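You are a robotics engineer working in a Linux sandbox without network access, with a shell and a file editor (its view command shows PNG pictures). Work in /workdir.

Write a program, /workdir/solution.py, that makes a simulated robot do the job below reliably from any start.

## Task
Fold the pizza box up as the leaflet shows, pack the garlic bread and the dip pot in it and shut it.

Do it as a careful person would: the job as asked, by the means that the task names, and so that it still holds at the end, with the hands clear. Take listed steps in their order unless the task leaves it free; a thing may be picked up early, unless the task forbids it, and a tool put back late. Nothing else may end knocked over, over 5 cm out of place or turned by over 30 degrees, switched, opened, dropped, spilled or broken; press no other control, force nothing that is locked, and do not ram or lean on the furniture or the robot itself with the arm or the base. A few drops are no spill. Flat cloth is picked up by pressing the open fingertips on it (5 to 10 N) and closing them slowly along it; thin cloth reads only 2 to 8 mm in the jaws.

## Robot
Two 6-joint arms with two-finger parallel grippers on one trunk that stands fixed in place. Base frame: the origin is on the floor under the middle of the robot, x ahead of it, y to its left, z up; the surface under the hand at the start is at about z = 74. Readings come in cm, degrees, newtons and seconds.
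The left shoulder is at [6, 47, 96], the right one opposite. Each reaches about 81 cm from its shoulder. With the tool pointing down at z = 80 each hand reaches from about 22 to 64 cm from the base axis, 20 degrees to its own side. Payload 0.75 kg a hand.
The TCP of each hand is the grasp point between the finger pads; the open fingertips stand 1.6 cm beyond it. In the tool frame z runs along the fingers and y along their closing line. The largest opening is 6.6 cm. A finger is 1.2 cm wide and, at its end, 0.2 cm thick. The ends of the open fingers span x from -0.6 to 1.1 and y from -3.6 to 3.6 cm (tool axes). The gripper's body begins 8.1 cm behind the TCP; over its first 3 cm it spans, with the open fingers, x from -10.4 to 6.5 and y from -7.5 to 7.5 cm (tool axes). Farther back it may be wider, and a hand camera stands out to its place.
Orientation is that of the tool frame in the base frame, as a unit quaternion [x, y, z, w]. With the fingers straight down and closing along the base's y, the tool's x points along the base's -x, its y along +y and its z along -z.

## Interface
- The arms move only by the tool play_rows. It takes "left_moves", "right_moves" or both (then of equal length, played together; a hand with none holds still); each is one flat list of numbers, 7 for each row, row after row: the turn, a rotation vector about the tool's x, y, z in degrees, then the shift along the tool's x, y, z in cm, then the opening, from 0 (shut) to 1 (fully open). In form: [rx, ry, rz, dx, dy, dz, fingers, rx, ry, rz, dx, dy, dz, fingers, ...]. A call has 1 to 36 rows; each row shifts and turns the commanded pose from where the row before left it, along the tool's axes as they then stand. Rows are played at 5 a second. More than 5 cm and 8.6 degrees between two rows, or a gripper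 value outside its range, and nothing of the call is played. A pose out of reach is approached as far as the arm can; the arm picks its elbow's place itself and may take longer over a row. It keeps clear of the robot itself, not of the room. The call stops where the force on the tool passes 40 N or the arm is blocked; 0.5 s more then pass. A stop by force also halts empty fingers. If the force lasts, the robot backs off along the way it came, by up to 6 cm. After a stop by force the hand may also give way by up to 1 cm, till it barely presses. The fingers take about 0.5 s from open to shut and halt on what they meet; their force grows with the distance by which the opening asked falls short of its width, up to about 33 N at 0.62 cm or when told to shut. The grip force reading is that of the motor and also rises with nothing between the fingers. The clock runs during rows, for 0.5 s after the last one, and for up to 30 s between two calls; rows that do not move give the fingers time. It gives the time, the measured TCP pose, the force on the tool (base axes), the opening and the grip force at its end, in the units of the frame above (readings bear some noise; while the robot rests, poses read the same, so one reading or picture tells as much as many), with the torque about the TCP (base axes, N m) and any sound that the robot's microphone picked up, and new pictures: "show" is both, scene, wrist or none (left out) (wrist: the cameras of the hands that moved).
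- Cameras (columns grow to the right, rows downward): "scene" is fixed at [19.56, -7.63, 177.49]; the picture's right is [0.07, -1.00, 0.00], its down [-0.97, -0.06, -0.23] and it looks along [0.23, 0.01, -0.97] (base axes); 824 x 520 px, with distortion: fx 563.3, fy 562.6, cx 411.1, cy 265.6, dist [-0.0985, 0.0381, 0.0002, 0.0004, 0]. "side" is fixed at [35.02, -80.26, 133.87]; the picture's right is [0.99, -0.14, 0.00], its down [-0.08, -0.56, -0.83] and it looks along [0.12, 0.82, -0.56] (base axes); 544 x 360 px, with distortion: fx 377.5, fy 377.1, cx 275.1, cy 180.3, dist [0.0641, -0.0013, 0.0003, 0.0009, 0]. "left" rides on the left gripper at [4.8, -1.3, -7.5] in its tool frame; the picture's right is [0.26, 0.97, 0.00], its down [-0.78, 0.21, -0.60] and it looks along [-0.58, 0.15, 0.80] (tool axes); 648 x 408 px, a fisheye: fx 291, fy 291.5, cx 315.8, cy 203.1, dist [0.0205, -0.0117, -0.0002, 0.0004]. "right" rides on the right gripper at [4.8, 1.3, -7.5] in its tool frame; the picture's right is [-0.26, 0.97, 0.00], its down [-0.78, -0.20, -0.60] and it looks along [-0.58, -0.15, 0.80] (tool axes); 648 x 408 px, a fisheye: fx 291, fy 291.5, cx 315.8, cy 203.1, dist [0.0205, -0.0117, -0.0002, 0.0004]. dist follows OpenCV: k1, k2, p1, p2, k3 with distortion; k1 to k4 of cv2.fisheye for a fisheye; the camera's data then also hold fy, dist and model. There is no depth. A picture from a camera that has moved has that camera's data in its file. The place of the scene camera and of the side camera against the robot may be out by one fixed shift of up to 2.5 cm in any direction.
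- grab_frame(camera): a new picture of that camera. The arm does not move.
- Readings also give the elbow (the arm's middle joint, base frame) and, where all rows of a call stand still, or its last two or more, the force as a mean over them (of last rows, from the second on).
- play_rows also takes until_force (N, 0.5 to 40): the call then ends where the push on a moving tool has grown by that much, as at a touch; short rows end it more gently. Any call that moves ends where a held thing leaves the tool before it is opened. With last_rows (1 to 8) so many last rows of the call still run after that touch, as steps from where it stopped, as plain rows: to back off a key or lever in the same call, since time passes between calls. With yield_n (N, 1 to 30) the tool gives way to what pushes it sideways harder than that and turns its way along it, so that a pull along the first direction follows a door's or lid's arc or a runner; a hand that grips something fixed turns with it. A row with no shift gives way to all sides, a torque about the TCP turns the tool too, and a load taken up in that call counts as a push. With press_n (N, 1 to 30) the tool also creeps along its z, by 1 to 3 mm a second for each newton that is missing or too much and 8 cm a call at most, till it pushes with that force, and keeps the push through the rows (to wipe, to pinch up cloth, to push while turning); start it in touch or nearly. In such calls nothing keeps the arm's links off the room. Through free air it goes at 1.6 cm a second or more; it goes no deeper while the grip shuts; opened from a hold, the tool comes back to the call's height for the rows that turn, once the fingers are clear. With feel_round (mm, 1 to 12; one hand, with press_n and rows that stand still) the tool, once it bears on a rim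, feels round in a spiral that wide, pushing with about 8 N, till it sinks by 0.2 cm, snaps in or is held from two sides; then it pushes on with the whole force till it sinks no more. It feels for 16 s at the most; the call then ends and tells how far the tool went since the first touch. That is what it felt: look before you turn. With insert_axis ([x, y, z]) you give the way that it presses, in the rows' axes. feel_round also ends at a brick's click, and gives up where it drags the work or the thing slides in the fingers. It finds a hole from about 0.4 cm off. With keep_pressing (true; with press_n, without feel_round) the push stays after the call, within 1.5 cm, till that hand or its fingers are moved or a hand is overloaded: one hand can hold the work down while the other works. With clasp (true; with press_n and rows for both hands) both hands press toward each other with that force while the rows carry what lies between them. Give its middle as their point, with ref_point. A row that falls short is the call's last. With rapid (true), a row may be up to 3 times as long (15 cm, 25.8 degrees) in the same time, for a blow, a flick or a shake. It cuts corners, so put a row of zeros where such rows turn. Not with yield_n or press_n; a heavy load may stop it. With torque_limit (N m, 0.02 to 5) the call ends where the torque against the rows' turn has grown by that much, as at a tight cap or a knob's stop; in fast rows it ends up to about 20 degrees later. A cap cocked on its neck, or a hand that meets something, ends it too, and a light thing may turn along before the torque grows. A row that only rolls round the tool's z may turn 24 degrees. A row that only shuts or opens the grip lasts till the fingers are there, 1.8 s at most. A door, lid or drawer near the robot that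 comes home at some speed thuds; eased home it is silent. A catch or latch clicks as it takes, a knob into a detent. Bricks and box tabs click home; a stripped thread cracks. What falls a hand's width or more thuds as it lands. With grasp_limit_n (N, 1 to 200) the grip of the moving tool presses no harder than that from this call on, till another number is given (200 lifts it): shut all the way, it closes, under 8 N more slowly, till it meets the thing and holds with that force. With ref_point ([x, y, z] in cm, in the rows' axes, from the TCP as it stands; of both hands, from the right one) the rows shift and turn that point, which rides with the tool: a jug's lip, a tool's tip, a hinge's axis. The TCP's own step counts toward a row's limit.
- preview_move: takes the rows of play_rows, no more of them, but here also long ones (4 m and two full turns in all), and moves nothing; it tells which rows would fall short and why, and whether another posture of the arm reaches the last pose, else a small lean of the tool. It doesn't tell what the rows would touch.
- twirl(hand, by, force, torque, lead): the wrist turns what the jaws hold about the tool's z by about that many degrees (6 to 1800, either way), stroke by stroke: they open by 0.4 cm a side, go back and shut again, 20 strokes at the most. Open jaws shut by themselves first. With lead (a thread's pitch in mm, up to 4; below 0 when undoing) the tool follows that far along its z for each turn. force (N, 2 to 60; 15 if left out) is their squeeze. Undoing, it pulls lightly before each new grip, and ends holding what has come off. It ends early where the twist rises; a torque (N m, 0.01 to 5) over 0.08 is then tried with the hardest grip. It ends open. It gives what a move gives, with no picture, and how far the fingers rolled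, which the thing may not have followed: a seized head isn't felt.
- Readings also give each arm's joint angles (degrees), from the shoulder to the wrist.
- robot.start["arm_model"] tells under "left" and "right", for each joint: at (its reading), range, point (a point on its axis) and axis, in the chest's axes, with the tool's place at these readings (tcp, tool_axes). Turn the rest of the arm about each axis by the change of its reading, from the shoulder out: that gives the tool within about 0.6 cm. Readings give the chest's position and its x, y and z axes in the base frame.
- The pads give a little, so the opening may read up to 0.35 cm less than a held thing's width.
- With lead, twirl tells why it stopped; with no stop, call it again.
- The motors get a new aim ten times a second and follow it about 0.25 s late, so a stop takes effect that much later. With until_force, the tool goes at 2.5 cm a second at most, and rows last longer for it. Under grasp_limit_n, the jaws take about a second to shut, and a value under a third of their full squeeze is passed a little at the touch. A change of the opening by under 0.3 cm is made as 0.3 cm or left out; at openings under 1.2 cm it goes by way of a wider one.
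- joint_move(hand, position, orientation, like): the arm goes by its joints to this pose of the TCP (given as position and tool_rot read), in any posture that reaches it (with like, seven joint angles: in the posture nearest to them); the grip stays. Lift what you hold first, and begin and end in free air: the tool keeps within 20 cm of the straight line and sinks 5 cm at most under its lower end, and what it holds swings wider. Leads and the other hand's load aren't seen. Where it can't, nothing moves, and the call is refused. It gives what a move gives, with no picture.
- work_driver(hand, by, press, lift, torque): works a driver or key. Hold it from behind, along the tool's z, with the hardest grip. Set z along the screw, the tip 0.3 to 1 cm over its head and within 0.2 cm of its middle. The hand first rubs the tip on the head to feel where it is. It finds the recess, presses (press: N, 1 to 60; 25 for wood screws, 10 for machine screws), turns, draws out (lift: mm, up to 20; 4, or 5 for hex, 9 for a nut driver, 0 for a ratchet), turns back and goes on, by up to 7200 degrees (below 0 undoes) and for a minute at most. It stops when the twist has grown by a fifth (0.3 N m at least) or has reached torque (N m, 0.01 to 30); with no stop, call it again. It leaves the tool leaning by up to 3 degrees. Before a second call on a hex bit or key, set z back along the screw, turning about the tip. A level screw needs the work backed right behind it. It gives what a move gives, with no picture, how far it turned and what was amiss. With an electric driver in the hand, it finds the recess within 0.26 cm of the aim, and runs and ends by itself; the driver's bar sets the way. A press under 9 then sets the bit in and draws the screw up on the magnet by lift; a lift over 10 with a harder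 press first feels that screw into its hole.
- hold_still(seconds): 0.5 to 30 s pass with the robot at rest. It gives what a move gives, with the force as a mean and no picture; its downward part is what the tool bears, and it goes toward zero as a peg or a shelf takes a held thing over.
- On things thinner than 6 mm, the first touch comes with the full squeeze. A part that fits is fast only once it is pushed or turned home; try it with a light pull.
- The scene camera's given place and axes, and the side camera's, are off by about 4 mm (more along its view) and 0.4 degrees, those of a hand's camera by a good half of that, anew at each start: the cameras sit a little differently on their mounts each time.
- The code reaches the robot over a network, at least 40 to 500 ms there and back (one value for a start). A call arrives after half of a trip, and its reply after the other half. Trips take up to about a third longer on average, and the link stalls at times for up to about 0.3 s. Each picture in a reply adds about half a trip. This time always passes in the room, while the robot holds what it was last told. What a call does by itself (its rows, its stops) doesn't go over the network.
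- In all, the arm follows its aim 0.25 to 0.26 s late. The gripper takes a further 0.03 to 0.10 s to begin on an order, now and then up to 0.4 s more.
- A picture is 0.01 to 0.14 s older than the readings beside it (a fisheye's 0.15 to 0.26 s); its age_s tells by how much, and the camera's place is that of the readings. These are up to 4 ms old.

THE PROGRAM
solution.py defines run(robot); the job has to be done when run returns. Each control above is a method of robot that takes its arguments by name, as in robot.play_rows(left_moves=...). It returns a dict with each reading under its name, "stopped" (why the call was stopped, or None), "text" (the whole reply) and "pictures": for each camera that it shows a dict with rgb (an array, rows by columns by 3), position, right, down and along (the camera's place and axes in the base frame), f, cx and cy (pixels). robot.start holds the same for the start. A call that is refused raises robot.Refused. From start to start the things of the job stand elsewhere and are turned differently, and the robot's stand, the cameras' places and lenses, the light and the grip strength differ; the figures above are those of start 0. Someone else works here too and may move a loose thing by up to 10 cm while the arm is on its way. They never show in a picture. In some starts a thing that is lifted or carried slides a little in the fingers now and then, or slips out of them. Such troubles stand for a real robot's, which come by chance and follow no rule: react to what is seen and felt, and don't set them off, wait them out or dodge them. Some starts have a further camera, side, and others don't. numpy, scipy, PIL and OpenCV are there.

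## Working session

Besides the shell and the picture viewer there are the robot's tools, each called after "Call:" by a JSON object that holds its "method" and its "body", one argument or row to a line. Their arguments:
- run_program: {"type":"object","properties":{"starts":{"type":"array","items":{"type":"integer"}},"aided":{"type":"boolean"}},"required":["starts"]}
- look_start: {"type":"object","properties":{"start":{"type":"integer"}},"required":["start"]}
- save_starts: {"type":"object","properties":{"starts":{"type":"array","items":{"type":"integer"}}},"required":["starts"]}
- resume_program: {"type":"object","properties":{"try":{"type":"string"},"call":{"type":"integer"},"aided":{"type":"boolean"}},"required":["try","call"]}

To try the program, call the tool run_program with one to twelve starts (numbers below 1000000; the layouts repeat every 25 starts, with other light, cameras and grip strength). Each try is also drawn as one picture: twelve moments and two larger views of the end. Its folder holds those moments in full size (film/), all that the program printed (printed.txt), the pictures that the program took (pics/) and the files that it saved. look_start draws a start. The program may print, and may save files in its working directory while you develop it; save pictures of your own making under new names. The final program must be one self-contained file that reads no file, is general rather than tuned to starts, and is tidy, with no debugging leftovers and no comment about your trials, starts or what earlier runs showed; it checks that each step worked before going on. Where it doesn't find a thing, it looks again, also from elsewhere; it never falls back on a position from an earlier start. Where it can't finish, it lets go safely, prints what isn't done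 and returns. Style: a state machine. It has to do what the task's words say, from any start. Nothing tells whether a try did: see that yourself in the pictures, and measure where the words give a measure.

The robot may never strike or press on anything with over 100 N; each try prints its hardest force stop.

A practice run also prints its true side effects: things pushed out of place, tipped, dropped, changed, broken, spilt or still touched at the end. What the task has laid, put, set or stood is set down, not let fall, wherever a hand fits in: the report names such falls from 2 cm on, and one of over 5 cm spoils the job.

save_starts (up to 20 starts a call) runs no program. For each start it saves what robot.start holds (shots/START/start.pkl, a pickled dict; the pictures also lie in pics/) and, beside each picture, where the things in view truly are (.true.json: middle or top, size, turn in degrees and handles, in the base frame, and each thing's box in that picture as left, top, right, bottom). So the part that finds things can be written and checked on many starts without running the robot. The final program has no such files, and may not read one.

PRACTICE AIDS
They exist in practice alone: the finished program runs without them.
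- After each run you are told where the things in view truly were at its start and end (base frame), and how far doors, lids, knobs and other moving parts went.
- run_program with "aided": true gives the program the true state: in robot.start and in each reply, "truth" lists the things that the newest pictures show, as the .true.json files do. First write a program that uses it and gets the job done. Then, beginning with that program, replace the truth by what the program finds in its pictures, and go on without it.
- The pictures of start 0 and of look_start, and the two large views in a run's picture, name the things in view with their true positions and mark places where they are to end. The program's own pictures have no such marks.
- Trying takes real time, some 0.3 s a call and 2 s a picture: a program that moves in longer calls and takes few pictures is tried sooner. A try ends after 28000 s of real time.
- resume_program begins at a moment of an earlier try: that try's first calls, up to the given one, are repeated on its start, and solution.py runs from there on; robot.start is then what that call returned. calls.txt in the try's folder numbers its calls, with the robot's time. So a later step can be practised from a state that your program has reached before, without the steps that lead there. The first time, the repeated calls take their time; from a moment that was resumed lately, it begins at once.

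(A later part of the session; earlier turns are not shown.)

```bash
cd /workdir && cat src/f_act.py
```

```text
# ---------------------------------------------------------------- what the hands do

SHUT = 0.3                        # opening of the fingers when they serve as one peg
PEG_END = np.array([0.52, 0.37])  # half size of that peg's end along the tool's x and y
NO_PUSH = np.zeros(3)
FULL_GRIP = 200


def peg(R, towards):
    """Poses of the shut fingers, given by the place of their lower corner on the side 'towards'."""
    corner = PEG_END @ np.abs(towards @ R[:, :2]) * towards - PEG_END @ np.abs(R[2, :2]) * Z
    return lambda point, force=NO_PUSH: Pose(point - corner, R, SHUT, force)


def pad(R, towards, width):
    """Poses of the open fingers, given by the place of the lower corner of the pad that faces 'towards'."""
    across = R[:, 1] * np.sign(R[:, 1] @ towards)
    middle = across * width / 2 + (PEG_END[0] * abs(R[2, 0]) + 0.2 * max(0.0, across[2])) * Z
    return lambda point, force=NO_PUSH: Pose(point + middle, R, width, force)


def polar(angle, first, second):
    """The direction at an angle from the first towards the second, and the one square to it."""
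    return cos(angle) * first + sin(angle) * second, cos(angle) * second - sin(angle) * first


class Hands:
    """The moves that the steps are made of. The fore hand is on the side of the front wall, the aft hand on the lid's."""

    def __init__(self, rig, eyes):
        self.rig, self.eyes = rig, eyes

    @property
    def box(self):
        return self.eyes.box

    @property
    def aft(self):
        return self.rig.arms["left" if self.box.V[1] > 0 else "right"]

    @property
    def fore(self):
        return self.other(self.aft)

    def other(self, arm):
        return self.rig.arms["right" if arm.side > 0 else "left"]

    def own(self, arm):
        """Along the box, towards the arm's own side."""
        return self.box.V if arm is self.aft else -self.box.V

    def station(self, x, y, angle):
        """A place of the box that is given for a lid on the left, mirrored if the lid lies on the right."""
        return np.array([x, y, angle] if self.aft.side > 0 else [x, -y, 180 - angle], float)

    def go(self, arm, *poses, **options):
        self.together({arm: list(poses)}, **options)

    def together(self, paths, **options):
        if not self.rig.move(paths, **options):
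            raise Failed("the robot stopped")

    def strive(self, arm, *poses, **options):
        """A move that may end at the force stop; the other hand then takes up its hold again."""
        holder = self.other(arm)
        hold = holder.goal.force
        return self.rig.move({arm: list(poses)}, **options) or not self.bear(holder, hold)

    def bear(self, arm, force):
        if not self.rig.press(arm, force):
            raise Failed("the robot stopped")
        return True

    def dwell(self, seconds):
        self.rig.take(self.rig.robot.hold_still(seconds=seconds))

    @staticmethod
    def over(arm, pose, height):
        """Waypoints to a pose: up, across and down."""
        start, end = (p.but(Z * max(0.0, TABLE + height - p.tip[2]), force=NO_PUSH) for p in (arm.goal, pose))
        return [start, *arm.across(start, end), pose]

    def travel(self, arm, pose, height=8):
        self.go(arm, *self.over(arm, pose, height), free=True)

    @staticmethod
    def aside(arm):
        """A pose out of the scene camera's way."""
        return Pose([22, arm.side * 64, TABLE + 24], DOWN, OPENING)

    def stand_back(self, *arms):
        """Take the hands to where their cameras see the box from its ends."""
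        paths = {}
        for arm in arms or self.rig.arms.values():
            height = self.box.height() + 4 if arm is self.aft else 11
            way = unit([-0.45, arm.side, 0])
            pose = Pose([31, arm.side * (30 if arm is self.aft else 24), TABLE + max(14, height)], leaning(32, way, way), OPENING)
            *rise, last = self.over(arm, pose, max(10, height))
            paths[arm] = [p.but(width=arm.goal.width) for p in rise] + [last]
        self.together(paths, free=True, grasp_limit_n=FULL_GRIP)

    def stand(self, arm, point, R, force=16, height=8):
        """Hold card down on the table with the shut fingers."""
        pose = Pose(point + (CARD + 0.1) * Z, R, SHUT)
        self.travel(arm, pose.but(0.8 * Z), height)
        self.go(arm, pose, pose.but(force=-3 * Z), step=0.4)
        self.bear(arm, -force * Z)

    @staticmethod
    def relief(arm, point, most=25):
        """Slope of the fingers away from the shoulder that keeps the arm from stretching."""
        reach = (point - arm.shoulder) * [1, 1, 0]
        return unit(reach) * tan(np.clip((np.linalg.norm(reach) - 47) * 2.5, 0, most))

    def slide(self, place, force=5):
        """Push the flat blank along the table with the shut fingers of both hands."""
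        start = self.box.place
        count = 2 + int((np.linalg.norm(place[:2] - start[:2]) + 0.4 * abs(place[2] - start[2])) / 1.5)
        boxes = [Box(start + t * (place - start)) for t in np.linspace(0, 1, count)]
        inward = np.clip(29 - self.box.at(0, 22)[0], 0, 6)
        down, along = {}, {}
        for arm, spot in ((self.fore, (0, -4, CARD)), (self.aft, (inward, 22 - inward, CARD))):
            points = [box.at(*spot) for box in boxes]
            poses = [Pose(p, tool_axes(-Z + self.relief(arm, p), -X - 0.5 * unit(p - arm.shoulder)), SHUT) for p in points]
            push = force * (0.7 * unit(points[-1] - points[0] + 1e-6) - Z)
            down[arm] = self.over(arm, poses[0].but(0.8 * Z), 6)
            along[arm] = [poses[0], poses[0].but(force=-force * Z), *[p.but(force=push) for p in poses], poses[-1], poses[-1].but(4 * Z)]
        self.together(down, free=True)
        self.together(along, step=2)

    def meet(self, arm, finger, edge, out, height, overlap):
        """Run the fingertips along the table to a panel's edge. Returns how far from the expected place they stop."""
        def at(reach, level, force=NO_PUSH):
            return finger(edge + reach * out + level * Z, force)

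        self.travel(arm, at(0.9, 0.6), height)
        self.strive(arm, at(0.9, 0), at(0.9, -0.1, -2 * Z), at(0.6, -0.1), at(-overlap, -0.1), step=0.35)
        off = arm.now().tip - at(0, 0).tip
        return np.clip(off @ out, -0.2, 0.5) * out + np.clip(off[2], -0.3, 0.1) * Z

    @staticmethod
    def rim(finger, hinge, out, length, angle, push, pull):
        """The fingertips at the rim of a panel that stands at the angle; they push towards the crease and pull round it."""
        along, round_ = polar(angle, out, Z)
        point = (hinge + (length - np.interp(angle, [45, 90, 130, 155], [0, 0.9, 0.8, 1.1])) * along
                 + np.interp(angle, [45, 100], [-0.1, 0.15]) * Z - np.interp(angle, [0, 90], [0, 0.15]) * round_
                 + np.interp(angle, [45, 75, 100], [0, 0.5, 0]) * out)
        return finger(point, pull * min(1, angle / 12) * round_ - push * np.interp(angle, [20, 45, 90], [1, 0.5, 0]) * along)

    def pry(self, arm, finger, hinge, out, length, push, pull, upto, height, brace=0):
        """Lift a panel off the table by the friction of the fingertips on its edge, and let it spring back.

        The other hand holds the card down, and braces it against the push where that arm would give way."""
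        holder = self.other(arm)
        hold = holder.goal.force
        hinge = hinge + self.meet(arm, finger, hinge + length * out, out, height, 0.3)
        if brace:
            self.bear(holder, hold + brace * out)
        pushes = [finger(hinge + length * out, share * (-2 * Z - push * out)) for share in (0.5, 1, 1)]
        lift = [self.rim(finger, hinge, out, length, a, push, pull * np.interp(a, [20, 36], [1, 0.6]))
                for a in [*np.linspace(0, upto, 7), upto]]
        clear = finger(hinge + (length + 1.5) * out + (length * sin(upto) + 0.3) * Z)
        if not self.strive(arm, *pushes, *lift, clear, step=1.5):
            self.go(arm, arm.goal.but(out), clear)
        if brace:
            self.bear(holder, hold)

    def sweep(self, arm, R, hinge, out, length, start, upto, push, last, height, heel=0):
        """Turn a panel that stands off the table up and over, and stay there till the crease has set.

        Towards the end the hand heels back by that angle, which spares it the joints' friction of reaching out."""
        finger = peg(R, -out)
        reach = length - np.interp(start, [30, 60], [0, 0.8])

        def at(angle, push, pull):
            heeled = turn(cross(Z, out) * np.interp(angle, [100, upto], [0, heel])) @ R
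            return self.rim(peg(heeled, -out), hinge, out, reach, angle, push, pull)

        if start < 15:
            self.meet(arm, finger, hinge + length * out, out, height, 0)
        else:
            self.travel(arm, finger(hinge + (length * max(0, cos(start)) + 1.5) * out + max(0.5, reach * sin(start) - 1.2) * Z), height)
        angles = np.linspace(max(3, start - 10), upto, int((upto - start) / 8) + 2)
        rows = [at(angles[0] - 2, push / 2, 0), *[at(a, push, np.interp(a, [upto - 14, upto], [4.5, last])) for a in angles]]
        if not self.strive(arm, *rows):
            upto = min(angles, key=lambda a: np.linalg.norm(at(a, 0, 0).tip - arm.goal.tip))
        self.dwell(6)
        back = [at(a, 0, 0) for a in np.linspace(upto - 10, 0.55 * upto, 5)]
        self.go(arm, *back, back[-1].but(2.5 * out + 0.5 * Z), step=1.2)

    def haul(self, arm, grip, place):
        """Take the box by a wall and slide it to a place; grip gives the hand's pose for a box."""
        start = self.box.place
        pose = grip(self.box)
        self.travel(arm, pose.but(width=4.5))
        self.go(arm, *[pose.but(width=w) for w in (3, 1.5, 0, 0)], grasp_limit_n=22)
        self.go(arm, *[grip(Box(start + t * (place - start))) for t in np.linspace(0, 1, 5)], step=2, swing=5, free=True)
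        self.eyes.expect(place)

    def side_grip(self, arm, sign, v):
        way = 1 if arm is self.aft else -1
        return lambda box: Pose(box.at(sign * 9.17, v, 2.4), leaning(24 + 2 * sign, way * box.V, -way * box.V), 0)

    @staticmethod
    def front_grip(box):
        return Pose(box.at(0, -9.3, 2), leaning(12, -box.V, -box.U), 0)

    def let_go(self, arm):
        pose = arm.goal.but(width=3.0, force=NO_PUSH)
        self.go(arm, pose, pose, pose.but(6 * Z), grasp_limit_n=FULL_GRIP)

    def fork(self, arm, at, start, upto, up, height, wait=6):
        """Take a panel loosely between the fingers, turn it about its crease, wait, and let it spring back.

        'at' gives the hand's pose for an angle of the panel and a share of the pull."""
        first = at(start, 0)
        self.travel(arm, first.but(5 * up, width=5), height)
        self.go(arm, first.but(width=5), first.but(width=2.5), first, first,
                *[at(a, 1) for a in np.linspace(start + 5, upto, int((upto - start) / 10))], step=1.3)
        self.dwell(wait)
        back = [at(a, 0).but(width=w) for a, w in zip(np.linspace(upto - 5, 0.54 * upto, 6), (1.3, 1.4, 1.6, 1.9, 2.2, 2.4))]
        self.go(arm, *back, step=2)
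        return back[-1]
```

```bash
cd /workdir && sed -n 1,290p src/g_job.py
```

```text
# ---------------------------------------------------------------- the job

SQUEEZE = {"garlic bread": 4, "dip pot": 8}
CARRIER = {"garlic bread": "left", "dip pot": "right"}
WING_IN = 87
FRONT_CHAIN = ("front", "top", "inner")


class Job(Hands):
    """The state machine. A state is a method that does a step, checks it, and names the next state."""

    def look(self, **ranges):
        """Find the box anew; the creases named may stand anywhere within their ranges."""
        return self.eyes.look({name.replace("_", " "): span for name, span in ranges.items()})

    # -------- before folding

    def survey(self):
        for arm in self.rig.arms.values():
            self.rig.jump(arm, self.aside(arm))
        self.eyes.survey()
        self.together({arm: arm.across(arm.goal, self.aside(arm)) for arm in self.rig.arms.values()}, free=True)
        return "make_room"

    def make_room(self):
        """Lay the bread and the pot aside if the blank or the hands need their place."""
        for name, hand in CARRIER.items():
            arm = self.rig.arms[hand]
            x, y = (self.eyes.find(name).outline() * [1, arm.side, 0]).min(0)[:2]
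            if not (y > 48 or (x > 49 and y > 36) if arm is self.fore else x > 50 and y > 42):
                self.carry(name, np.array([57, arm.side * 49, TABLE]), -X, 4)
                self.travel(arm, self.aside(arm))
        return "position"

    def position(self):
        self.slide_to(self.station(39, -8, -18), 1.2)
        return "sides"

    def slide_to(self, goal, within):
        for attempt in range(7):
            off = goal - self.look().place
            if np.linalg.norm(off[:2]) < within and abs(off[2]) < 4:
                if attempt:
                    self.stand_back()
                return
            place = self.box.place + off * [1, 1, 1.25] / max(1, abs(off[2]) / 30)
            self.slide(place)
            self.eyes.expect((place + self.box.place) / 2, np.abs(place - self.box.place) / 2)
        raise Failed("the blank does not slide into reach")

    # -------- sides and ears

    def sides(self):
        for name in ("far", "near"):
            for attempt in range(7):
                if self.box.angles[name + " side"] > 80:
                    break
                if attempt == 6:
                    raise Failed(f"the {name} side does not come up")
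                self.slide_to(self.station(39, -8, -18), 2)
                self.fold_side(name)
        return "ears"

    def hold_for(self, sign, v):
        """Hold the card down beside a crease that runs along the box. Returns the hand that is to fold it, and its axes."""
        arm, away = (self.fore, 48) if sign > 0 else (self.aft, 40)
        holder, box = self.other(arm), self.box
        self.stand(holder, box.at(0, v), leaning(31, polar(away, self.own(holder), -sign * box.U)[0], -box.U), 17 if sign > 0 else 20)
        return arm, leaning(25, self.own(arm), -box.U)

    def fold_over(self, arm, R, sign, hinge, length, start, upto, height):
        out = sign * self.box.U
        if sign > 0:
            self.sweep(arm, turn(cross(Z, out) * 8) @ R, hinge, out, length, start, upto, 6, 10, height)
        else:
            self.sweep(arm, R, hinge, out, length, start, upto, 6, 10, height, heel=14)

    def fold_side(self, name):
        sign, side = SIDES[name], name + " side"
        v, height = 1.5 if sign > 0 else 3.0, 8
        arm, R = self.hold_for(sign, v)
        box = self.look()
        for push in (14, 13, 15, 12):
            if box.angles[side] < 6:
                out = sign * box.U
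                self.pry(arm, peg(R, -out), box.at(sign * 9.17, v - sign * 0.7), out, 4.87, push, 8, 36, height,
                         brace=push - 4 if sign < 0 else 0)
                box, height = self.eyes.look({side: (0, 30)}), 2
        if box.angles[side] >= 6:
            self.fold_over(arm, R, sign, box.at(sign * 9.17, v - sign * 6), 4.87, box.angles[side], 154, 8 if box.angles[side] > 15 else height)
        self.stand_back()
        self.eyes.look({side: (0, 110), name + " front ear": (-60, 5), name + " back ear": (-60, 5)})

    def ears(self):
        for name in SIDES:
            for end in ("back", "front"):
                for upto in (150, 158, None):
                    if self.box.angles[f"{name} {end} ear"] > 72:
                        break
                    if not upto:
                        raise Failed(f"the {name} {end} ear does not stay in")
                    self.fold_ear(name, end, upto)
        return "hook"

    def fold_ear(self, name, end, upto):
        sign, way, ear = SIDES[name], 1 if end == "back" else -1, f"{name} {end} ear"
        arm = self.aft if way > 0 else self.fore
        holder = self.other(arm)
        place = (34, 2 - 2 * way, -10) if sign > 0 else (40, -3 - 3 * way, -10 if way > 0 else 0)
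        self.haul(holder, self.side_grip(holder, sign, -5.8 * way), self.station(*place))
        box = self.eyes.look({name + " side": (80, 100)})

        def at(angle, pull):
            along, round_ = polar(angle, way * box.V, -sign * box.U)
            point = box.at(sign * 9.17, way * 9.32, 2.7) + 4.2 * along
            R = tool_axes(-Z + along * (along @ self.relief(arm, point)), sign * along)
            return Pose(point + 0.3 * pull * round_, R, 0.9, 1.5 * pull * round_)

        last = self.fork(arm, at, np.clip(box.angles[ear], -20, 80), upto, Z, 8)
        self.go(arm, last.but(5 * Z))
        self.let_go(holder)
        self.stand_back()
        self.eyes.look({ear: (-50, 110), name + " side": (70, 105)})

    # -------- the front wall

    def hook(self):
        """Crease the top of the front wall, so that one hand can roll it over the ears."""
        if self.box.angles["top"] > 50:
            return "front_wall"
        self.haul(self.aft, self.side_grip(self.aft, 1, 2), self.station(35.5, 2.5, 0))
        self.let_go(self.aft)
        box = self.look()
        if box.angles["top"] < 20:
            self.stand(self.aft, box.at(0, 0), leaning(25, box.V, -box.U), 17)
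            self.loosen(self.fore, "inner", -19.97, ("front",), 0.8, (8, 10, 6), 5, 40)
            self.bend_top()
        self.stand(self.aft, self.box.at(0, 2), leaning(27, self.box.V, -self.box.U), 17)
        box = self.look(front=(0, 20), top=(0, 60))
        R = leaning(25, 0.15 * box.U - box.V, -box.U)
        self.sweep(self.fore, R, box.at(0, -14.55), -box.V, 5.42, box.angles["front"] + box.angles["top"], 130, 4, 5, 2)
        if self.look(front=(0, 25), top=(0, 100)).angles["top"] < 50:
            raise Failed("the top of the front wall does not take its crease")
        return "front_wall"

    def loosen(self, arm, panel, v, creases, enough, pushes, pull, upto):
        """Pry up an end of the blank till its edge stays off the table."""
        box, way = self.look(), np.sign(v)
        for attempt in range(8):
            if box.on(panel, [0, v, -CARD / 2])[2] > TABLE + enough:
                return
            out = way * box.V
            self.pry(arm, pad(leaning(8, out, -box.U), -out, 3.2), box.at(0, way * 9.65), out, abs(v) - 9.65,
                     pushes[attempt % len(pushes)], pull, upto, 8 if attempt == 0 else 2)
            box = self.eyes.look({crease: (0, 22) for crease in creases})
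        raise Failed("an end of the blank does not come off the table")

    def bend_top(self):
        box = self.box
        R = leaning(35, 0.15 * box.U - box.V, -box.U)
        _, v, height = box.local(box.on("inner", [0, -19.97, 0]))
        self.travel(self.fore, pad(R, box.V, 2.6)(box.at(0, v - 1.2, 0.5)), 2)
        self.go(self.fore, pad(R, box.V, 2.6)(box.at(0, v + 0.6 * (min(height, 2) - 0.5), 0.25)), step=0.5)
        self.rig.settle(self.fore)
        self.stand(self.aft, box.at(0, -12.4), leaning(35, box.V, -box.U), 17)
        box = self.look(front=(0, 5), top=(0, 15))

        def at(angle, pull=0):
            along, round_ = polar(angle, -box.V, Z)
            finger = pad(R, box.V, np.interp(angle, [10, 55], [2.6, 1.6]))
            return finger(box.at(0, -14.55) + 4.8 * along, pull * (round_ - 0.6 * along))

        self.go(self.fore, *[at(a, 7) for a in range(6, 36, 5)], *[at(a, 5) for a in range(40, 71, 6)])
        self.dwell(3)
        self.go(self.fore, at(55), at(40), at(30).but(-1.5 * box.V), step=1.2)

    def front_wall(self):
        self.stand(self.aft, self.box.at(0, 5.5), leaning(27, self.box.V, -self.box.U))
        if self.look().angles["front"] < 35:
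            self.raise_front()
            if self.look(front=(0, 70)).angles["front"] < 35:
                raise Failed("the front wall does not come up")
        self.roll_over()
        clicked = self.work_tabs_home()
        self.let_go(self.fore)
        self.stand_back()
        angles = self.look(front=(35, 95), top=(60, 105), inner=(0, 105)).angles
        if angles["front"] < 80 or not (clicked or angles["top"] + angles["inner"] > 170):
            raise Failed("the tabs of the inner wall are not in their slots")
        return "back_wall"

    def raise_front(self):
        box = self.box
        finger = peg(leaning(38, 0.15 * box.U - box.V, -box.U), box.V)

        def at(angle, pull=0, off=0):
            along, round_ = polar(angle, -box.V, Z)
            point = (box.at(0, -9.65 - off, 0.15) + np.interp(angle, [20, 50], [5.0, 4.0]) * along
                     - np.interp(angle, [20, 50, 90], [0.3, 0.6, 0.15]) * round_)
            return finger(point, pull * (round_ - np.interp(angle, [20, 60], [1.2, 0]) * along))

        self.travel(self.fore, at(6, 0, 3.2).but(0.3 * Z), 7)
        self.go(self.fore, at(6, 0, 1), at(6), at(6, 2), *[at(a, 5) for a in range(10, 46, 5)], step=0.6)
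        self.go(self.fore, *[at(a, 5) for a in range(48, 89, 5)])
        self.dwell(5)
        self.go(self.fore, *[at(a) for a in (80, 70, 60, 50)], at(45, 0, 1.5), step=1.2)

    def straddle(self, v, height, lean, width, force=NO_PUSH):
        """The fore hand astride the front wall, given by the tip of its outer finger."""
        box = self.box
        R = tool_axes(-Z + tan(lean) * box.V + np.interp(lean, [10, 30], [0.12, -0.1]) * box.U, -box.U)
        return pad(R, box.V, width)(box.at(0, v, height), force)

    def roll_over(self):
        """The outer finger holds the wall upright while the inner one turns the inner wall down."""
        box, arm = self.box, self.fore
        front, top, inner = (box.angles[name] for name in FRONT_CHAIN)

        def contact(front, top, inner, radius):
            return box.local(box.but(front=front, top=top, inner=inner).on("inner", [0, -15.24 - radius, -CARD / 2]))[1:]

        def span(point, outer_height, force):
            dv, dh = point - [-9.8, min(outer_height, point[1])]
            return self.straddle(-9.8, point[1] - dh, np.degrees(np.arctan2(dh, dv)), np.hypot(dv, dh), force)

        lean, top = 44, min(top + 4, 90)
        width = (contact(90, top, inner, 2.4)[0] + 9.8) / cos(lean)
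        rising = [self.straddle(*(contact(a, top, inner, 2.4) - width * np.array([cos(lean), sin(lean)])), lean, width, push * box.V)
                  for a, push in zip(np.linspace(front, 90, 7), (0, 2, 3, 4, 4, 4, 4))]
        self.travel(arm, rising[0].but(0.6 * Z - 1.5 * box.V), 8)
        self.rig.settle(arm)
        self.go(arm, *rising, step=1)
        held = box.local(rising[-1].tip)[2] - width / 2 * sin(lean)
        self.go(arm, *[span(contact(90, top + t * (92 - top), inner, 2.4 + 1.3 * t), held + t * (3.4 - held), 3 * box.V - 4 * t * Z)
                       for t in np.linspace(0.2, 1, 5)], step=0.5, swing=3)
        for angles in ((10, 20, 30), (40, 50, 60)):
            self.go(arm, *[span(contact(90, 92, max(a, inner), 3.7), 3.4, 3 * cos(a) * box.V - 6 * cos(a) * Z) for a in angles], step=0.4, swing=3)
        self.go(arm, self.straddle(-9.9, 0.6, 0, 3.1), step=0.3)

    def work_tabs_home(self):
        """Squeeze the double wall and rock it: the tabs creep over the floor till they click into their slots."""
        arm, self.rig.heard = self.fore, ""
        squeeze = arm.goal.but(width=0, force=NO_PUSH)
        self.go(arm, squeeze, squeeze, squeeze)
        for lean in (4, 12, 4, -4) * 8:
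            if "click" in self.rig.heard:
                break
            pose = self.straddle(-9.8, 0.6, lean, arm.width, -6 * self.box.V).but(width=0)
            self.go(arm, pose, pose)
        pose = self.straddle(-9.8, 0.6, 0, arm.width).but(width=0)
        self.go(arm, pose, pose)
        return "click" in self.rig.heard

    # -------- the lid

    def back_wall(self):
        """Raise the back wall and the lid. That is done again after the wings, which are creased on the table."""
        box = self.box
        again = min(box.angles[name + " wing"] for name in SIDES) > WING_IN
        self.stand(self.fore, box.at(0, 2), leaning(25, -box.V, -box.U), 14)
        self.loosen(self.aft, "flap", 37.02, ("back", "lid"), 1.0, (9, 7, 11), 1.5, 32)
        box = self.box
        finger = pad(leaning(35, box.V, -box.U), -box.V, 2.0)

        def at(back, lid):
            raised = box.but(back=back, lid=lid)
            if back + lid > 55:
                return finger(raised.on("flap", [0, 35, -CARD / 2]))
            point = raised.on("flap", [0, 37.02, -CARD / 2]) - 2 * polar(55, box.V, Z)[0]
            return finger(point + max(0.0, TABLE + 0.3 - point[2]) * polar(55, box.V, Z)[0])

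        back, lid = box.angles["back"], box.angles["lid"]
        self.travel(self.aft, at(back, lid).but(2.5 * box.V), 2)
        self.go(self.aft, at(back, lid), *[at(a, min(11, lid + a - back)) for a in np.linspace(back + 3, 77 if again else 92, 14)])
        self.dwell(5)
        down = [at(a, 0) for a in (np.linspace(70, 28, 5) if again else np.linspace(85, 40, 5))]
        self.go(self.aft, *down, down[-1].but(3 * box.V + 3 * Z))
        angles = self.look(back=(0, 70), lid=(0, 25)).angles
        if angles["back"] + angles["lid"] < 16:
            raise Failed("the back wall does not come up")
        self.haul(self.fore, self.front_grip, self.station(38.5, -1, 3))
        self.let_go(self.fore)
        return "flap" if again else "wings"

    def see_lid(self, **ranges):
        angles = self.box.angles
        return self.look(back=(angles["back"] - 20, angles["back"] + 12), lid=(angles["lid"] - 10, angles["lid"] + 10), **ranges)

    def wings(self):
        """Start the wings' creases while the lid is up."""
```

```bash
cd /workdir && sed -n 290,530p src/g_job.py; cat dev/aid.py; cat mk.sh sh.sh
```

```text
        """Start the wings' creases while the lid is up."""
        box = self.see_lid()
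        self.stand(self.fore, box.at(0, 4), leaning(25, -box.V, -box.U), 14)
        for name in ("far", "near"):
            for attempt in range(4):
                if self.see_lid(**({name + "_wing": (0, 90)} if attempt else {})).angles[name + " wing"] > 20:
                    break
                if attempt == 3:
                    raise Failed(f"the {name} wing does not take its crease")
                self.fork_wing(name)
                self.stand_back(self.aft)
        self.stand(self.aft, self.box.at(0, 23), tool_axes(-Z, self.box.V), 8, self.box.height() + 4)
        self.dwell(4)
        self.stand_back()
        self.look(back=(0, 25), lid=(-10, 10))
        return "crease_wings"

    def crease_wings(self):
        """Turn the wings right over on the table, so that they spring back to a little over square."""
        for name in ("far", "near"):
            sign, wing = SIDES[name], name + " wing"
            for upto in (162, 168, 174, None):
                if self.box.angles[wing] > WING_IN + 3 * bool(upto):
                    break
                if not upto:
                    raise Failed(f"the {wing} does not stay in")
                self.haul(self.fore, self.front_grip, self.station(35.5, -29, -12))
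                self.let_go(self.fore)
                arm, R = self.hold_for(sign, 27 if sign > 0 else 22.5)
                box = self.look(back=(-3, 15), lid=(-10, 10))
                self.fold_over(arm, R, sign, box.at(sign * 8.7, 21.5 if sign > 0 else 28), 4.14, box.angles[wing], upto, 8)
                self.stand_back()
                self.eyes.look({wing: (20, 125), "back": (-3, 15), "lid": (-10, 10)})
        self.haul(self.fore, self.front_grip, self.station(35.5, 2.5, 0))
        self.let_go(self.fore)
        return "back_wall"

    def fork_wing(self, name):
        box, sign = self.box, SIDES[name]
        across, up, normal = box.frame("lid")[0].T

        def at(angle, pull):
            along, round_ = polar(angle, sign * across, normal)
            slope = np.interp(along @ box.U, [-1, -0.7, 0, 1], [0, 0.22, 0.7, 0.12])
            point = box.on("lid", [sign * 8.7, 28.8, 0]) + (3.2 - 1.5 * slope) * along
            return Pose(point + 0.25 * pull * round_, tool_axes(-up - slope * along, along), 0.6, pull * round_)

        last = self.fork(self.aft, at, box.angles[name + " wing"], 105, up, box.height() + 4, 2)
        self.go(self.aft, last.but(5 * up))

    def flap(self):
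        """The flap is left springy: its push on the inner wall keeps the lid shut."""
        for _ in range(4):
            self.stand_back()
            box = self.see_lid(flap=(-10, 85))
            if box.angles["flap"] > 48:
                return "pack"
            _, up, normal = box.frame("lid")[0].T

            def at(angle, _):
                along = polar(angle, up, normal)[0]
                return Pose(box.on("lid", [0, 32.87, 0]) + 1.2 * along, tool_axes(-along, -box.U), 0.6)

            last = self.fork(self.aft, at, box.angles["flap"], 116, up, box.height() + 4, 4)
            self.go(self.aft, last.but(-5 * last.R[:, 2]))
        raise Failed("the flap does not take its crease")

    # -------- the bread and the pot

    def grasp_for(self, arm, thing, place, way):
        """Tool axes for taking a thing and for setting it down lengthwise along 'way', leaning that way."""
        def strain(point, R):
            q, stretch = arm.posture(Pose(point, R, 0))
            return (max(0, stretch - 52) ** 2 + max(0, 22 - stretch) ** 2 + max(0, 28 - q[4]) + max(0, q[4] - 100)
                    + max(0, abs(q[5]) - 150))

        best = (np.inf,)
        for end in thing.ends():
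            for lean, tip in itertools.product((0, 10, 20, 30), (0, -6, 6, -12, 12)):
                R = turn(end * tip) @ leaning(lean, end, end)
                S = turn(Z * np.degrees(np.arctan2(cross(end, way)[2], end @ way))) @ R
                cost = strain(thing.centre, R) + strain(place, S) + 0.05 * lean + 0.05 * tip ** 2 + abs(arm.posture(Pose(thing.centre, R, 0))[0][5]) / 200
                best = min(best, (cost, R, S), key=lambda choice: choice[0])
        return best[1:]

    def carry(self, name, place, way, height, detour=()):
        """Take a thing, carry it at the height by way of some points, and set it down."""
        arm = self.rig.arms[CARRIER[name]]
        thing = self.eyes.find(name)
        for _ in range(4):
            R, S = self.grasp_for(arm, thing, place, way)
            grasp = Pose(thing.centre + (0.25 + 0.52 * abs(R[2, 0]) + 3.3 * abs(R[2, 1])) * Z, R, OPENING)
            self.travel(arm, grasp.but(5 * Z), self.box.height() + 5)
            self.rig.settle(arm)
            thing, before = self.eyes.find(name, arm), thing
            if thing.distance(before) < 0.3:
                break
        else:
            raise Failed(f"the {name} does not stay in its place")
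        self.go(arm, grasp.but(2 * Z), grasp, step=1)
        for _ in range(6):
            before = arm.width
            self.go(arm, *[grasp.but(width=0)] * 3, grasp_limit_n=SQUEEZE[name])
            if before - arm.width < 0.12 and arm.width < 6:
                break
        if arm.width < 3.5:
            raise Failed(f"the {name} is not in the fingers")
        down = Pose(place + (grasp.tip[2] - TABLE) * Z, S, 0)
        up, *_, above, low = self.over(arm, down.but(1.5 * Z), height)
        stops = [up, *[above.but(tip=point + height * Z) for point in detour], above]
        self.go(arm, up, *[pose for a, b in zip(stops, stops[1:]) for pose in arm.across(a, b)], low, free=True, carrying=True)
        self.go(arm, down, down.but(-0.1 * Z), step=0.5, carrying=True)
        free = down.but(width=min(OPENING, arm.width + 1.2))
        self.go(arm, free, free, free, free.but(8 * Z), grasp_limit_n=FULL_GRIP)

    def pack(self):
        for name in ("dip pot", "garlic bread"):
            arm = self.rig.arms[CARRIER[name]]
            box = self.see_lid()
            if not self.packed(name):
                spot = box.at(3.3, 0, CARD) + 3.5 * self.own(arm) if name == "dip pot" else box.at(-2.8, 0.3, CARD)
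                self.carry(name, spot, self.own(arm), 7, (box.at(18, 24), box.at(15, 13)) if arm is self.aft else ())
                self.stand_back()
                if not self.packed(name):
                    raise Failed(f"the {name} does not lie in the box")
        return "shut"

    def packed(self, name):
        u, v, _ = np.abs(self.box.local(self.eyes.find(name).outline())).max(0)
        return u < 7.8 and v < 8.5

    # -------- shutting

    def shut(self):
        if not self.is_shut():
            self.lower_lid()
            for attempt in range(4):
                if self.tuck():
                    break
            self.stand_back()
            self.dwell(3)
            self.look(back=(20, 95), lid=(20, 100), flap=(20, 100))
            if not self.is_shut():
                raise Failed("the lid does not stay shut")
        return "done"

    def is_shut(self):
        angles = self.box.angles
        return angles["back"] > 80 and angles["back"] + angles["lid"] > 173

    def on_lid(self, back, lid, radius, lean, width=SHUT, force=0):
        """The aft hand's upper finger on the outside of the lid, at a radius from the lid's crease."""
        box, R = self.box, leaning(lean, self.box.V, -self.box.U)
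        point = box.but(back=back, lid=lid).on("lid", [0, 14.55 + radius, -0.27])
        return Pose(point - R[:, 1] * np.sign(R[2, 1]) * (width / 2 + 0.1), R, width, -force * Z)

    def astride(self, lid, force=0):
        """The aft hand with one finger on the lid and the other behind the back wall."""
        return self.on_lid(90, lid, 5.2, np.interp(lid, [55, 68, 80], [40, 37, 33]), OPENING, force)

    def lower_lid(self):
        """Bring the lid over till it is ajar; the fore hand keeps the box from sliding away."""
        box, fore, aft = self.see_lid(), self.fore, self.aft
        stop = peg(leaning(50, -box.V, -box.U), box.V)
        self.travel(fore, stop(box.at(0, -10.6, 3.3)), 9)
        self.go(fore, stop(box.at(0, -9.9, 3.3)), step=0.4)
        back, lid = box.angles["back"], box.angles["lid"]
        under = self.on_lid(back, lid, 16.5, 50).but(-1.6 * Z)
        self.travel(aft, under.but(5 * box.V + Z), box.height() + 4)
        self.go(aft, under)
        steps = ((back + 10, lid, 16, 50), (55, 5, 16, 48), (75, 14, 14, 45), (85, 25, 9, 45), (90, 40, 5.5, 42, 4))
        self.go(aft, *[self.on_lid(*step) for step in steps], self.astride(55), self.astride(68), step=1.2)

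    def tuck(self):
        """The fore hand bends the flap in, leads it down behind the front wall and presses the lid home."""
        fore, aft = self.fore, self.aft
        R = leaning(38, -self.box.V, -self.box.U)
        clear = Pose(self.box.at(0, -15, 8), R, SHUT)
        self.go(fore, *fore.across(fore.goal, fore.goal.but(-2.5 * self.box.V)), clear, free=True)
        self.go(aft, self.astride(70), step=0.5)
        box = self.look(back=(80, 95), lid=(55, 85), flap=(30, 85))
        back, lid, flap = (box.angles[name] for name in ("back", "lid", "flap"))

        def at(back, lid, flap, push=0, off=0):
            R_flap, _ = box.but(back=back, lid=lid, flap=flap).frame("flap")
            point = box.but(back=back, lid=lid, flap=flap).on("flap", [0, 32.87 + 2.4, -CARD / 2 - 0.3 - off])
            return Pose(point, R, SHUT, push * R_flap[:, 2])

        self.go(fore, at(back, lid, flap, 0, 1.2), free=True)
        self.rig.settle(fore)
        self.go(fore, *[at(back, lid, a, np.interp(a, [flap, 104], [0, 8])) for a in np.linspace(flap, 104, 8)], step=0.5)
        lids = np.linspace(lid, 170 - back, 6)[1:]
        self.together({fore: [at(back, a, 102, 8) for a in lids], aft: [self.astride(a, 5) for a in lids]}, step=5)
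        self.go(aft, self.astride(82, 9))
        clear = fore.goal.but(-2.5 * box.V + Z, force=NO_PUSH)
        self.go(fore, clear, step=0.6)

        def press(height, force=0):
            return Pose(box.at(0, -6.5, height), leaning(25, -box.V, -box.U), SHUT, -force * Z)

        self.go(fore, clear.but(5 * Z), press(11))
        heights = np.linspace(8.5, 5.3, 6)
        self.together({fore: [press(h, 4) for h in heights], aft: [self.astride(a, 6) for a in np.linspace(82, 90, 6)]}, step=5)
        self.go(fore, press(5.2, 7))
        home = box.local(fore.now().tip)[2] < 6.0
        if home:
            self.dwell(6)
            self.go(aft, self.astride(90).but(Z), self.astride(90).but(3 * Z + box.V), step=0.5)
        self.go(fore, press(5.8), press(9), step=0.6)
        return home

    # -------- running the states

    def recover(self):
        """Let go, lift the hands clear and look at everything anew."""
        self.rig.relax()
        arms = self.rig.arms.values()
        self.together({arm: [arm.goal.but(width=OPENING if arm.width > 3 else arm.width + 2.5)] * 3 for arm in arms if arm.goal.width < SHUT}
                      or {arm: [arm.goal] for arm in arms}, grasp_limit_n=FULL_GRIP)
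        self.together({arm: [arm.goal.but(-6 * arm.goal.R[:, 2])] for arm in arms})
        self.stand_back()
        self.eyes.look(None)

    def run(self, state="survey"):
        setbacks = collections.Counter()
        while state != "done":
            try:
                state = getattr(self, state)()
            except Failed as trouble:
                setbacks[state] += 1
                print(f"{state}: {trouble}")
                self.recover()
                if setbacks[state] > 2:
                    return

# ---- dev tools (practice only)
import pickle, glob, time, sys, os
np.set_printoptions(precision=1, suppress=True, linewidth=200)
DETAIL=open('detail.txt','w',buffering=1)
def det(*a): print(*a,file=DETAIL)
class Spy:
    def __init__(s,r): s.r=r; s.n=0; s.truth={t['name']:t for t in r.start.get('truth') or []}; s.Refused=r.Refused; s.start=r.start; s.time=0; s.last=r.start; s.seen=set()
    def __getattr__(s,a):
        f=getattr(s.r,a)
        def call(**k):
            s.n+=1; r=f(**k); s.time=r.get('time',s.time)
            if 'left_position' in r: s.last=r
            s.truth.update({t['name']:t for t in r.get('truth') or []})
            if r.get('stopped'): det('   STOP',s.n,r['stopped'][:110])
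            for l in r['text'].split('\n'):
                if any(w in l for w in('sound','heard','click','thud')): det('   SOUND',s.n,l[:120])
                elif a!='preview_move' and not re.match(r'(time|left_|right_|left joints|right joints|taken|chest|picture|truth|stop|$)',l) and l[:25] not in s.seen: s.seen.add(l[:25]); det('   TEXT',s.n,l[:260])
            return r
        return call
def _make(n): return object.__new__(globals()[n])
class Pk(pickle.Pickler):
    def persistent_id(s,o): return 'make' if o is _make else 'spy' if isinstance(o,Spy) else None
    def reducer_override(s,o):
        n=type(o).__name__
        if not isinstance(o,type) and globals().get(n) is type(o) and type(o).__module__==Spy.__module__: return _make,(n,),o.__dict__
        return NotImplemented
def ckpt(job,name):
    spy=job.rig.robot
    with open(f'ck_{name}.pkl','wb') as f: Pk(f).dump((spy.n,spy.truth,job))
    det('CKPT',name,spy.n)
def unpickle(path,spy=None):
    class U(pickle.Unpickler):
        def persistent_load(s,i): return _make if i=='make' else spy
    return U(open(path,'rb')).load()
def load(robot,run,name):
    spy=Spy(robot); spy.n,spy.truth,job=unpickle(glob.glob(f'/workdir/runs/{run}*/ck_{name}.pkl')[0],spy)
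    return job
def short(k): return ''.join(w[0] for w in k.split()) if ' ' in k else k
def brief(b): return ' '.join(f"{short(k)}={v:.0f}" for k,v in b.angles.items() if abs(v)>.9)+' @%.1f,%.1f,%.0f'%tuple(b.place)
def true_box(eyes):
    T=eyes.rig.robot.truth; b=T['pizza box']; c=np.array(b['centre'][:2]); yaw=(b['yaw']+90)%360-90
    if 'pizza box lid' in T and abs(T['pizza box back wall']['now'])<20:
        d=np.array(T['pizza box lid']['centre'][:2])-c; a=(np.degrees(np.arctan2(-d[0],d[1]))+90)%360-90
        if abs(a-yaw)<.8: yaw=a
    box=Box([*(c+eyes.shift),yaw]); m=box.V[1]>0; ang={}
    for k,n in {'front wall':'front','wall top':'top','inner wall':'inner','back wall':'back','lid':'lid','lid flap':'flap'}.items():
        if 'pizza box '+k in T: ang[n]=T['pizza box '+k]['now']
    for lr,nf in (('left','near' if m else 'far'),('right','far' if m else 'near')):
        for k,n in (('side','side'),('front ear','front ear'),('back ear','back ear'),('lid wing','wing')):
            if f'pizza box {lr} {k}' in T: ang[f'{nf} {n}']=T[f'pizza box {lr} {k}']['now']
    return Box(box.place,ang)
def true_thing(eyes,name):
    t=eyes.rig.robot.truth[name]; return Thing(name,np.r_[np.array(t['centre'][:2])+eyes.shift,t['foot_top_z'][0]],t['yaw'])
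SHOTS=[]; PICS=True
_picture=Rig.picture
def picture(s,camera):
    p=s.robot.grab_frame(camera=camera)['pictures'][camera]
    SHOTS.append((s.robot.n,camera,{k:v for k,v in p.items() if k!='rgb'},{a.name:(a.q,a.width) for a in s.arms.values()}))
    return View(camera,p,s.arms.get(camera))
Rig.picture=picture
def record(eyes,**k):
    k.update(n=eyes.rig.robot.n,shots=list(SHOTS),truth=dict(eyes.rig.robot.truth),errors=eyes.errors); SHOTS.clear()
    if eyes.box is not None: b=true_box(eyes); k.update(true=(b.place,b.angles),shift=eyes.shift)
    with open('looks.pkl','ab') as f: pickle.dump(k,f)
class TrueEyes(Eyes):
    def survey(s):
        share=Eyes.survey(s); s.shift=s.box.place[:2]-s.rig.robot.truth['pizza box']['centre'][:2]
        det('cal',share,s.shift,*[np.round(s.errors[h][6:],1) for h in HANDS]); record(s,kind='survey',place=s.box.place); return share
    def look(s,ranges):
        if PICS:
            for c in s.rig.cameras: s.rig.picture(c)
        record(s,kind='look',ranges=ranges,prior=(s.box.place,s.box.angles),doubt=s.doubt,where=caller()); s.doubt=np.zeros(3)
        s.box=true_box(s); return s.box
    def find(s,name,arm=None):
        if PICS: s.rig.picture(arm.name if arm else 'scene')
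        record(s,kind='find',name=name,arm=arm and arm.name,where=caller()); return true_thing(s,name)
def caller(skip=('go','together','dwell','<lambda>','look','see_lid','find','note','travel','strive')):
    f=sys._getframe(2)
    while f.f_code.co_name in skip: f=f.f_back
    return f.f_code.co_name
def info(arm): return f"d{arm.posture(arm.now())[1]:.0f}p{arm.q[4]:.0f}"
STATES=('survey','make_room','position','sides','ears','hook','front_wall','back_wall','wings','crease_wings','flap','pack','shut')
class DevJob(Job):
    shown={}; stop_at=None
    def note(s,arms=(),tag=None):
        if s.eyes.box is None: return
        spy=s.rig.robot; b=true_box(s.eyes); ch={k:v for k,v in b.angles.items() if abs(v-s.shown.get(k,0))>1.2}; s.shown={**s.shown,**ch}
        det(spy.n,tag or caller(),*[f"{a.name[0]}{np.round((a.now().tip-a.goal.tip)@b.axes,1)} F{np.linalg.norm(spy.last[a.name+'_contact_force']):.0f} {info(a)}"+(f' w{a.width:.1f}' if a.goal.width not in(SHUT,OPENING) else '') for a in arms],
              ' '.join(f"{short(k)}={v:.0f}" for k,v in ch.items()),'@%.1f,%.1f,%.0f'%tuple(b.place))
    def together(s,paths,**k):
        try: Job.together(s,paths,**k)
        finally: s.note(() if k.get('free') else paths)
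    def strive(s,arm,*a,**k):
        ok=Job.strive(s,arm,*a,**k); s.note((arm,s.other(arm)))
        if not ok: s.tries.append('!')
        return ok
    def dwell(s,t): Job.dwell(s,t); s.note((),'dwelt')
def wrap(name):
    def state(s):
        spy=s.rig.robot; s.count=getattr(s,'count',{}); k=s.count[name]=s.count.get(name,0)+1
        if name==s.stop_at: return 'done'
        ckpt(s,name+(str(k) if k>1 else '')); n=spy.n; s.tries=[]
        try: return getattr(Job,name)(s)
        finally:
            b=true_box(s.eyes); ch={k:v for k,v in b.angles.items() if abs(v-s.__dict__.get('told',{}).get(k,0))>5}; s.told={**s.__dict__.get('told',{}),**ch}
            if name not in('survey','make_room'): print(name,n,' '.join(s.tries),'|',' '.join(f"{short(k)}={v:.0f}" for k,v in ch.items()))
    setattr(DevJob,name,state)
for _n in STATES: wrap(_n)
def tally(name,f):
    def g(s,*a,**k):
        try: return getattr(Job,name)(s,*a,**k)
        finally: s.tries.append(f(true_box(s.eyes),s))
    setattr(DevJob,name,g)
tally('pry',lambda b,s:'p%.0f'%max([0]+[v for k,v in b.angles.items() if v<35 and 'ear' not in k]))
tally('sweep',lambda b,s:'S'); tally('slide',lambda b,s:'%.0f,%.0f,%.0f'%tuple(b.place)); tally('fork',lambda b,s:'F')
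def fresh(robot,eyes=TrueEyes):
    rig=Rig(Spy(robot)); return DevJob(rig,eyes(rig))
#!/bin/bash
# usage: mk.sh 'python code of run()'
cd /workdir; cat src/[a-g]_*.py dev/aid.py > solution.py; echo "$1" >> solution.py; python3 -m py_compile solution.py
#!/bin/bash
# sh.sh RUN FROM TO : lines of detail.txt between two calls, without the idle ones
awk -v a=$2 -v b=$3 '{n=($1+0>0)?$1+0:(($2+0>0)?$2+0:$3+0)} n>=a && n<=b' /workdir/runs/$1*/detail.txt | grep -v -E '^[0-9]+ [a-z_]+  @|^CKPT' | sed -e 's/\[ */[/g; s/  */ /g; s/\. / /g; s/\.\]/]/g; s/-0 /0 /g' | cut -c1-170
```

```bash
cd /workdir && ./sh.sh 105_start2 184 208; echo; ./sh.sh 105_start3 205 225; echo; ./sh.sh 105_start0 170 215
```

```text
184 work_tabs_home l[0 -0.3 0.1] F23 d49p50 w0.8 @34.8,-2.8,180
185 let_go l[0.1 -0.2 -0.1] F10 d49p58 w3.0 top=83 inner=96 @34.8,-2.8,180
188 stand l[-0.1 0 0.1] F13 d52p38 @34.7,-3.8,180
 STOP 191 stopped in row 7 (right hand): the force on the tool passed its limit at 40 N (the readings are from after the
192 meet r[0 0 0] F2 d29p30 w3.2 l[0 -0.2 -0.1] F9 d52p38 @34.7,-3.8,180
193 pry r[0.4 -0.4 0.4] F15 d33p59 w3.2 l[-0.1 -0.2 0 ] F9 d52p38 @34.7,-3.7,180
195 meet r[0.6 0.2 0.2] F12 d30p29 w3.2 l[-0.1 -0.2 0 ] F12 d52p38 @34.7,-3.7,180
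196 pry r[0.3 -0.1 0.5] F15 d33p59 w3.2 l[0 -0.4 0 ] F13 d52p39 @34.7,-3.5,180
198 meet r[0.2 1.1 0.1] F37 d30p29 w3.5 l[0 -0.4 0 ] F11 d52p39 @34.7,-3.5,180
199 pry r[0.1 -0.1 0.4] F15 d33p59 w3.2 l[0.1 -0.5 0 ] F14 d52p39 lid=3 @34.8,-3.4,181
201 back_wall r[-0.3 0.1 0.3] F15 d45p56 w2.0 lid=10 @34.8,-3.4,181
203 back_wall r[0.1 -0.4 0.5] F10 d33p68 w2.0 @34.8,-3.4,181
204 recover l[-0.1 0 0 ] F13 d52p39 r[0.7 0 1.5] F10 d34p69 w2.0 @34.8,-3.4,181
205 recover l[-0.4 -0.2 -0.5] F23 d50p42 r[0.6 0.1 1.3] F9 d37p80 w2.0 @34.5,-2.7,181
207 stand lid=11 @34.6,-2.9,180
208 stand l[-0.2 0 0.2] F22 d51p37 @34.9,-3.4,181

205 work_tabs_home r[0.7 0 1.3] F29 d50p51 w0.8 @35.1,4.6,1
206 let_go r[0.4 0.6 1.3] F8 d50p57 w3.0 inner=96 @35.1,4.6,1
209 stand r[0.1 0.1 0 ] F17 d54p39 @35.0,4.8,1
212 meet l[-0.1 0.2 0.1] F18 d29p27 w3.2 r[0.1 0 0 ] F18 d54p39 @34.9,4.8,1
213 pry l[0 -0.1 -0.1] F15 d32p58 w3.1 r[0.2 -0.1 -0.1] F17 d54p39 @35.0,4.7,1
215 meet l[-0.2 0.3 0 ] F18 d29p27 w3.2 r[0.2 -0.1 -0.1] F16 d54p39 @35.0,4.7,1
216 pry l[0.2 -0.1 0 ] F15 d32p57 w3.1 r[0.2 -0.1 -0.1] F17 d54p39 lid=4 @35.0,4.7,1
218 back_wall l[0.2 0.4 0.3] F15 d44p54 w1.9 lid=11 fs=89 @35.0,4.7,1
220 back_wall l[-0.3 -0.2 0 ] F10 d32p67 w1.9 @35.0,4.7,1
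221 recover l[0.3 0.1 0.6] F9 d32p68 w1.9 r[-0.1 0 0 ] F22 d54p39 @35.0,4.7,1
222 recover l[0.1 0 0.4] F10 d35p79 w1.9 r[-0.7 -0.5 -2.5] F22 d52p42 @34.4,3.5,0
224 stand lid=12 @34.8,4.3,0
225 stand r[0.1 0.1 0 ] F26 d52p37 back=1 @35.2,4.9,1

170 dwelt top=66 inner=12 @35.2,3.2,-0
171 bend_top r[-0.2 0.2 0.1] F14 d36p37 w2.0 top=35 inner=1 @35.2,3.2,-0
172 stand front=5 @35.0,3.9,-1
173 stand l[0 0.1 0.1] F18 d44p29 @35.0,3.9,-1
176 sweep r[0.2 0 -0.2] F17 d42p35 l[0 0.1 -0.1] F20 d43p29 front=12 top=120 inner=9 @35.0,3.8,-1
177 dwelt front=13 top=122 ffe=86 @35.0,3.9,-1
178 sweep r[-0.3 0.3 -0.1] F17 d38p36 front=10 top=71 inner=1 ffe=84 @35.0,3.9,-1
180 stand l[-0.1 -0.3 0.1] F6 d41p28 @34.7,4.3,-1
183 raise_front r[0.1 0.3 0.5] F13 d40p35 front=51 fs=88 ffe=86 @34.7,4.4,-1
184 raise_front r[-0.1 0.2 -0.2] F20 d41p34 front=90 top=69 nfe=93 ffe=92 @34.7,4.4,-1
186 raise_front r[-0.3 0.2 -0.1] F18 d38p35 front=51 nfe=85 ffe=85 @34.8,4.4,-1
191 roll_over r[0 0 -0.2] F27 d42p34 w4.3 front=91 top=73 ns=87 nfe=95 ffe=93 @34.8,4.4,-1
192 roll_over r[0 -0.1 -0.6] F22 d47p38 w4.7 top=95 inner=8 ns=90 fs=90 @34.8,4.4,-1
193 roll_over r[0 0.1 -0.6] F24 d51p57 w4.1 top=99 inner=29 nfe=93 @34.8,4.4,-1
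 STOP 194 stopped in row 6 (right hand): the held thing left the tool; the commanded pose is now the measured one
195 roll_over r[0.1 0 -0.3] F15 d51p55 w2.6 inner=56 nfe=91 ffe=91 @34.8,4.4,-1
196 roll_over r[0.2 0.2 0.9] F20 d51p54 w3.1 inner=51 @34.8,4.4,-0
197 work_tabs_home r[0.4 0 0.8] F32 d51p54 w2.3 top=97 inner=61 @35.0,4.7,0
198 work_tabs_home r[0.4 0.2 0.9] F26 d49p47 w2.1 front=89 top=93 inner=68 @35.0,4.7,0
199 work_tabs_home r[0.4 0 0.7] F22 d47p37 w1.5 top=75 inner=96 @35.0,4.7,0
200 work_tabs_home r[0.3 0.2 1 ] F20 d49p46 w1.4 @34.9,4.6,-0
201 work_tabs_home r[0.4 0.2 1.1] F25 d51p58 w1.4 front=90 top=71 inner=100 @34.9,4.6,-0
202 work_tabs_home r[0.4 0 0.9] F21 d49p47 w0.9 inner=110 @34.9,4.6,-0
203 work_tabs_home r[0.4 0.2 0.8] F28 d46p36 w1.2 top=69 inner=108 @34.8,4.5,1
204 work_tabs_home r[0.3 -0.1 0.9] F25 d49p46 w1.0 top=70 @34.7,4.3,0
205 work_tabs_home r[0.3 -0.1 0.9] F26 d51p58 w0.9 top=78 inner=103 @34.7,4.4,0
206 work_tabs_home r[0.3 0 0.8] F22 d48p46 w0.9 @34.7,4.4,0
207 work_tabs_home r[0.3 0.1 0.7] F29 d46p36 w1.2 top=76 @34.7,4.4,0
 SOUND 208 heard: click, click
208 work_tabs_home r[0.3 -0.3 0.6] F26 d49p47 w0.9 top=83 inner=98 @34.7,4.3,1
209 work_tabs_home r[0.3 -0.1 0.7] F26 d50p51 w0.8 top=85 inner=96 @34.7,4.3,1
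210 let_go r[0.3 0.6 0.9] F8 d50p58 w3.0 inner=94 @34.7,4.3,1
213 stand r[0 0.3 0.2] F25 d53p40 @34.8,4.8,1
```

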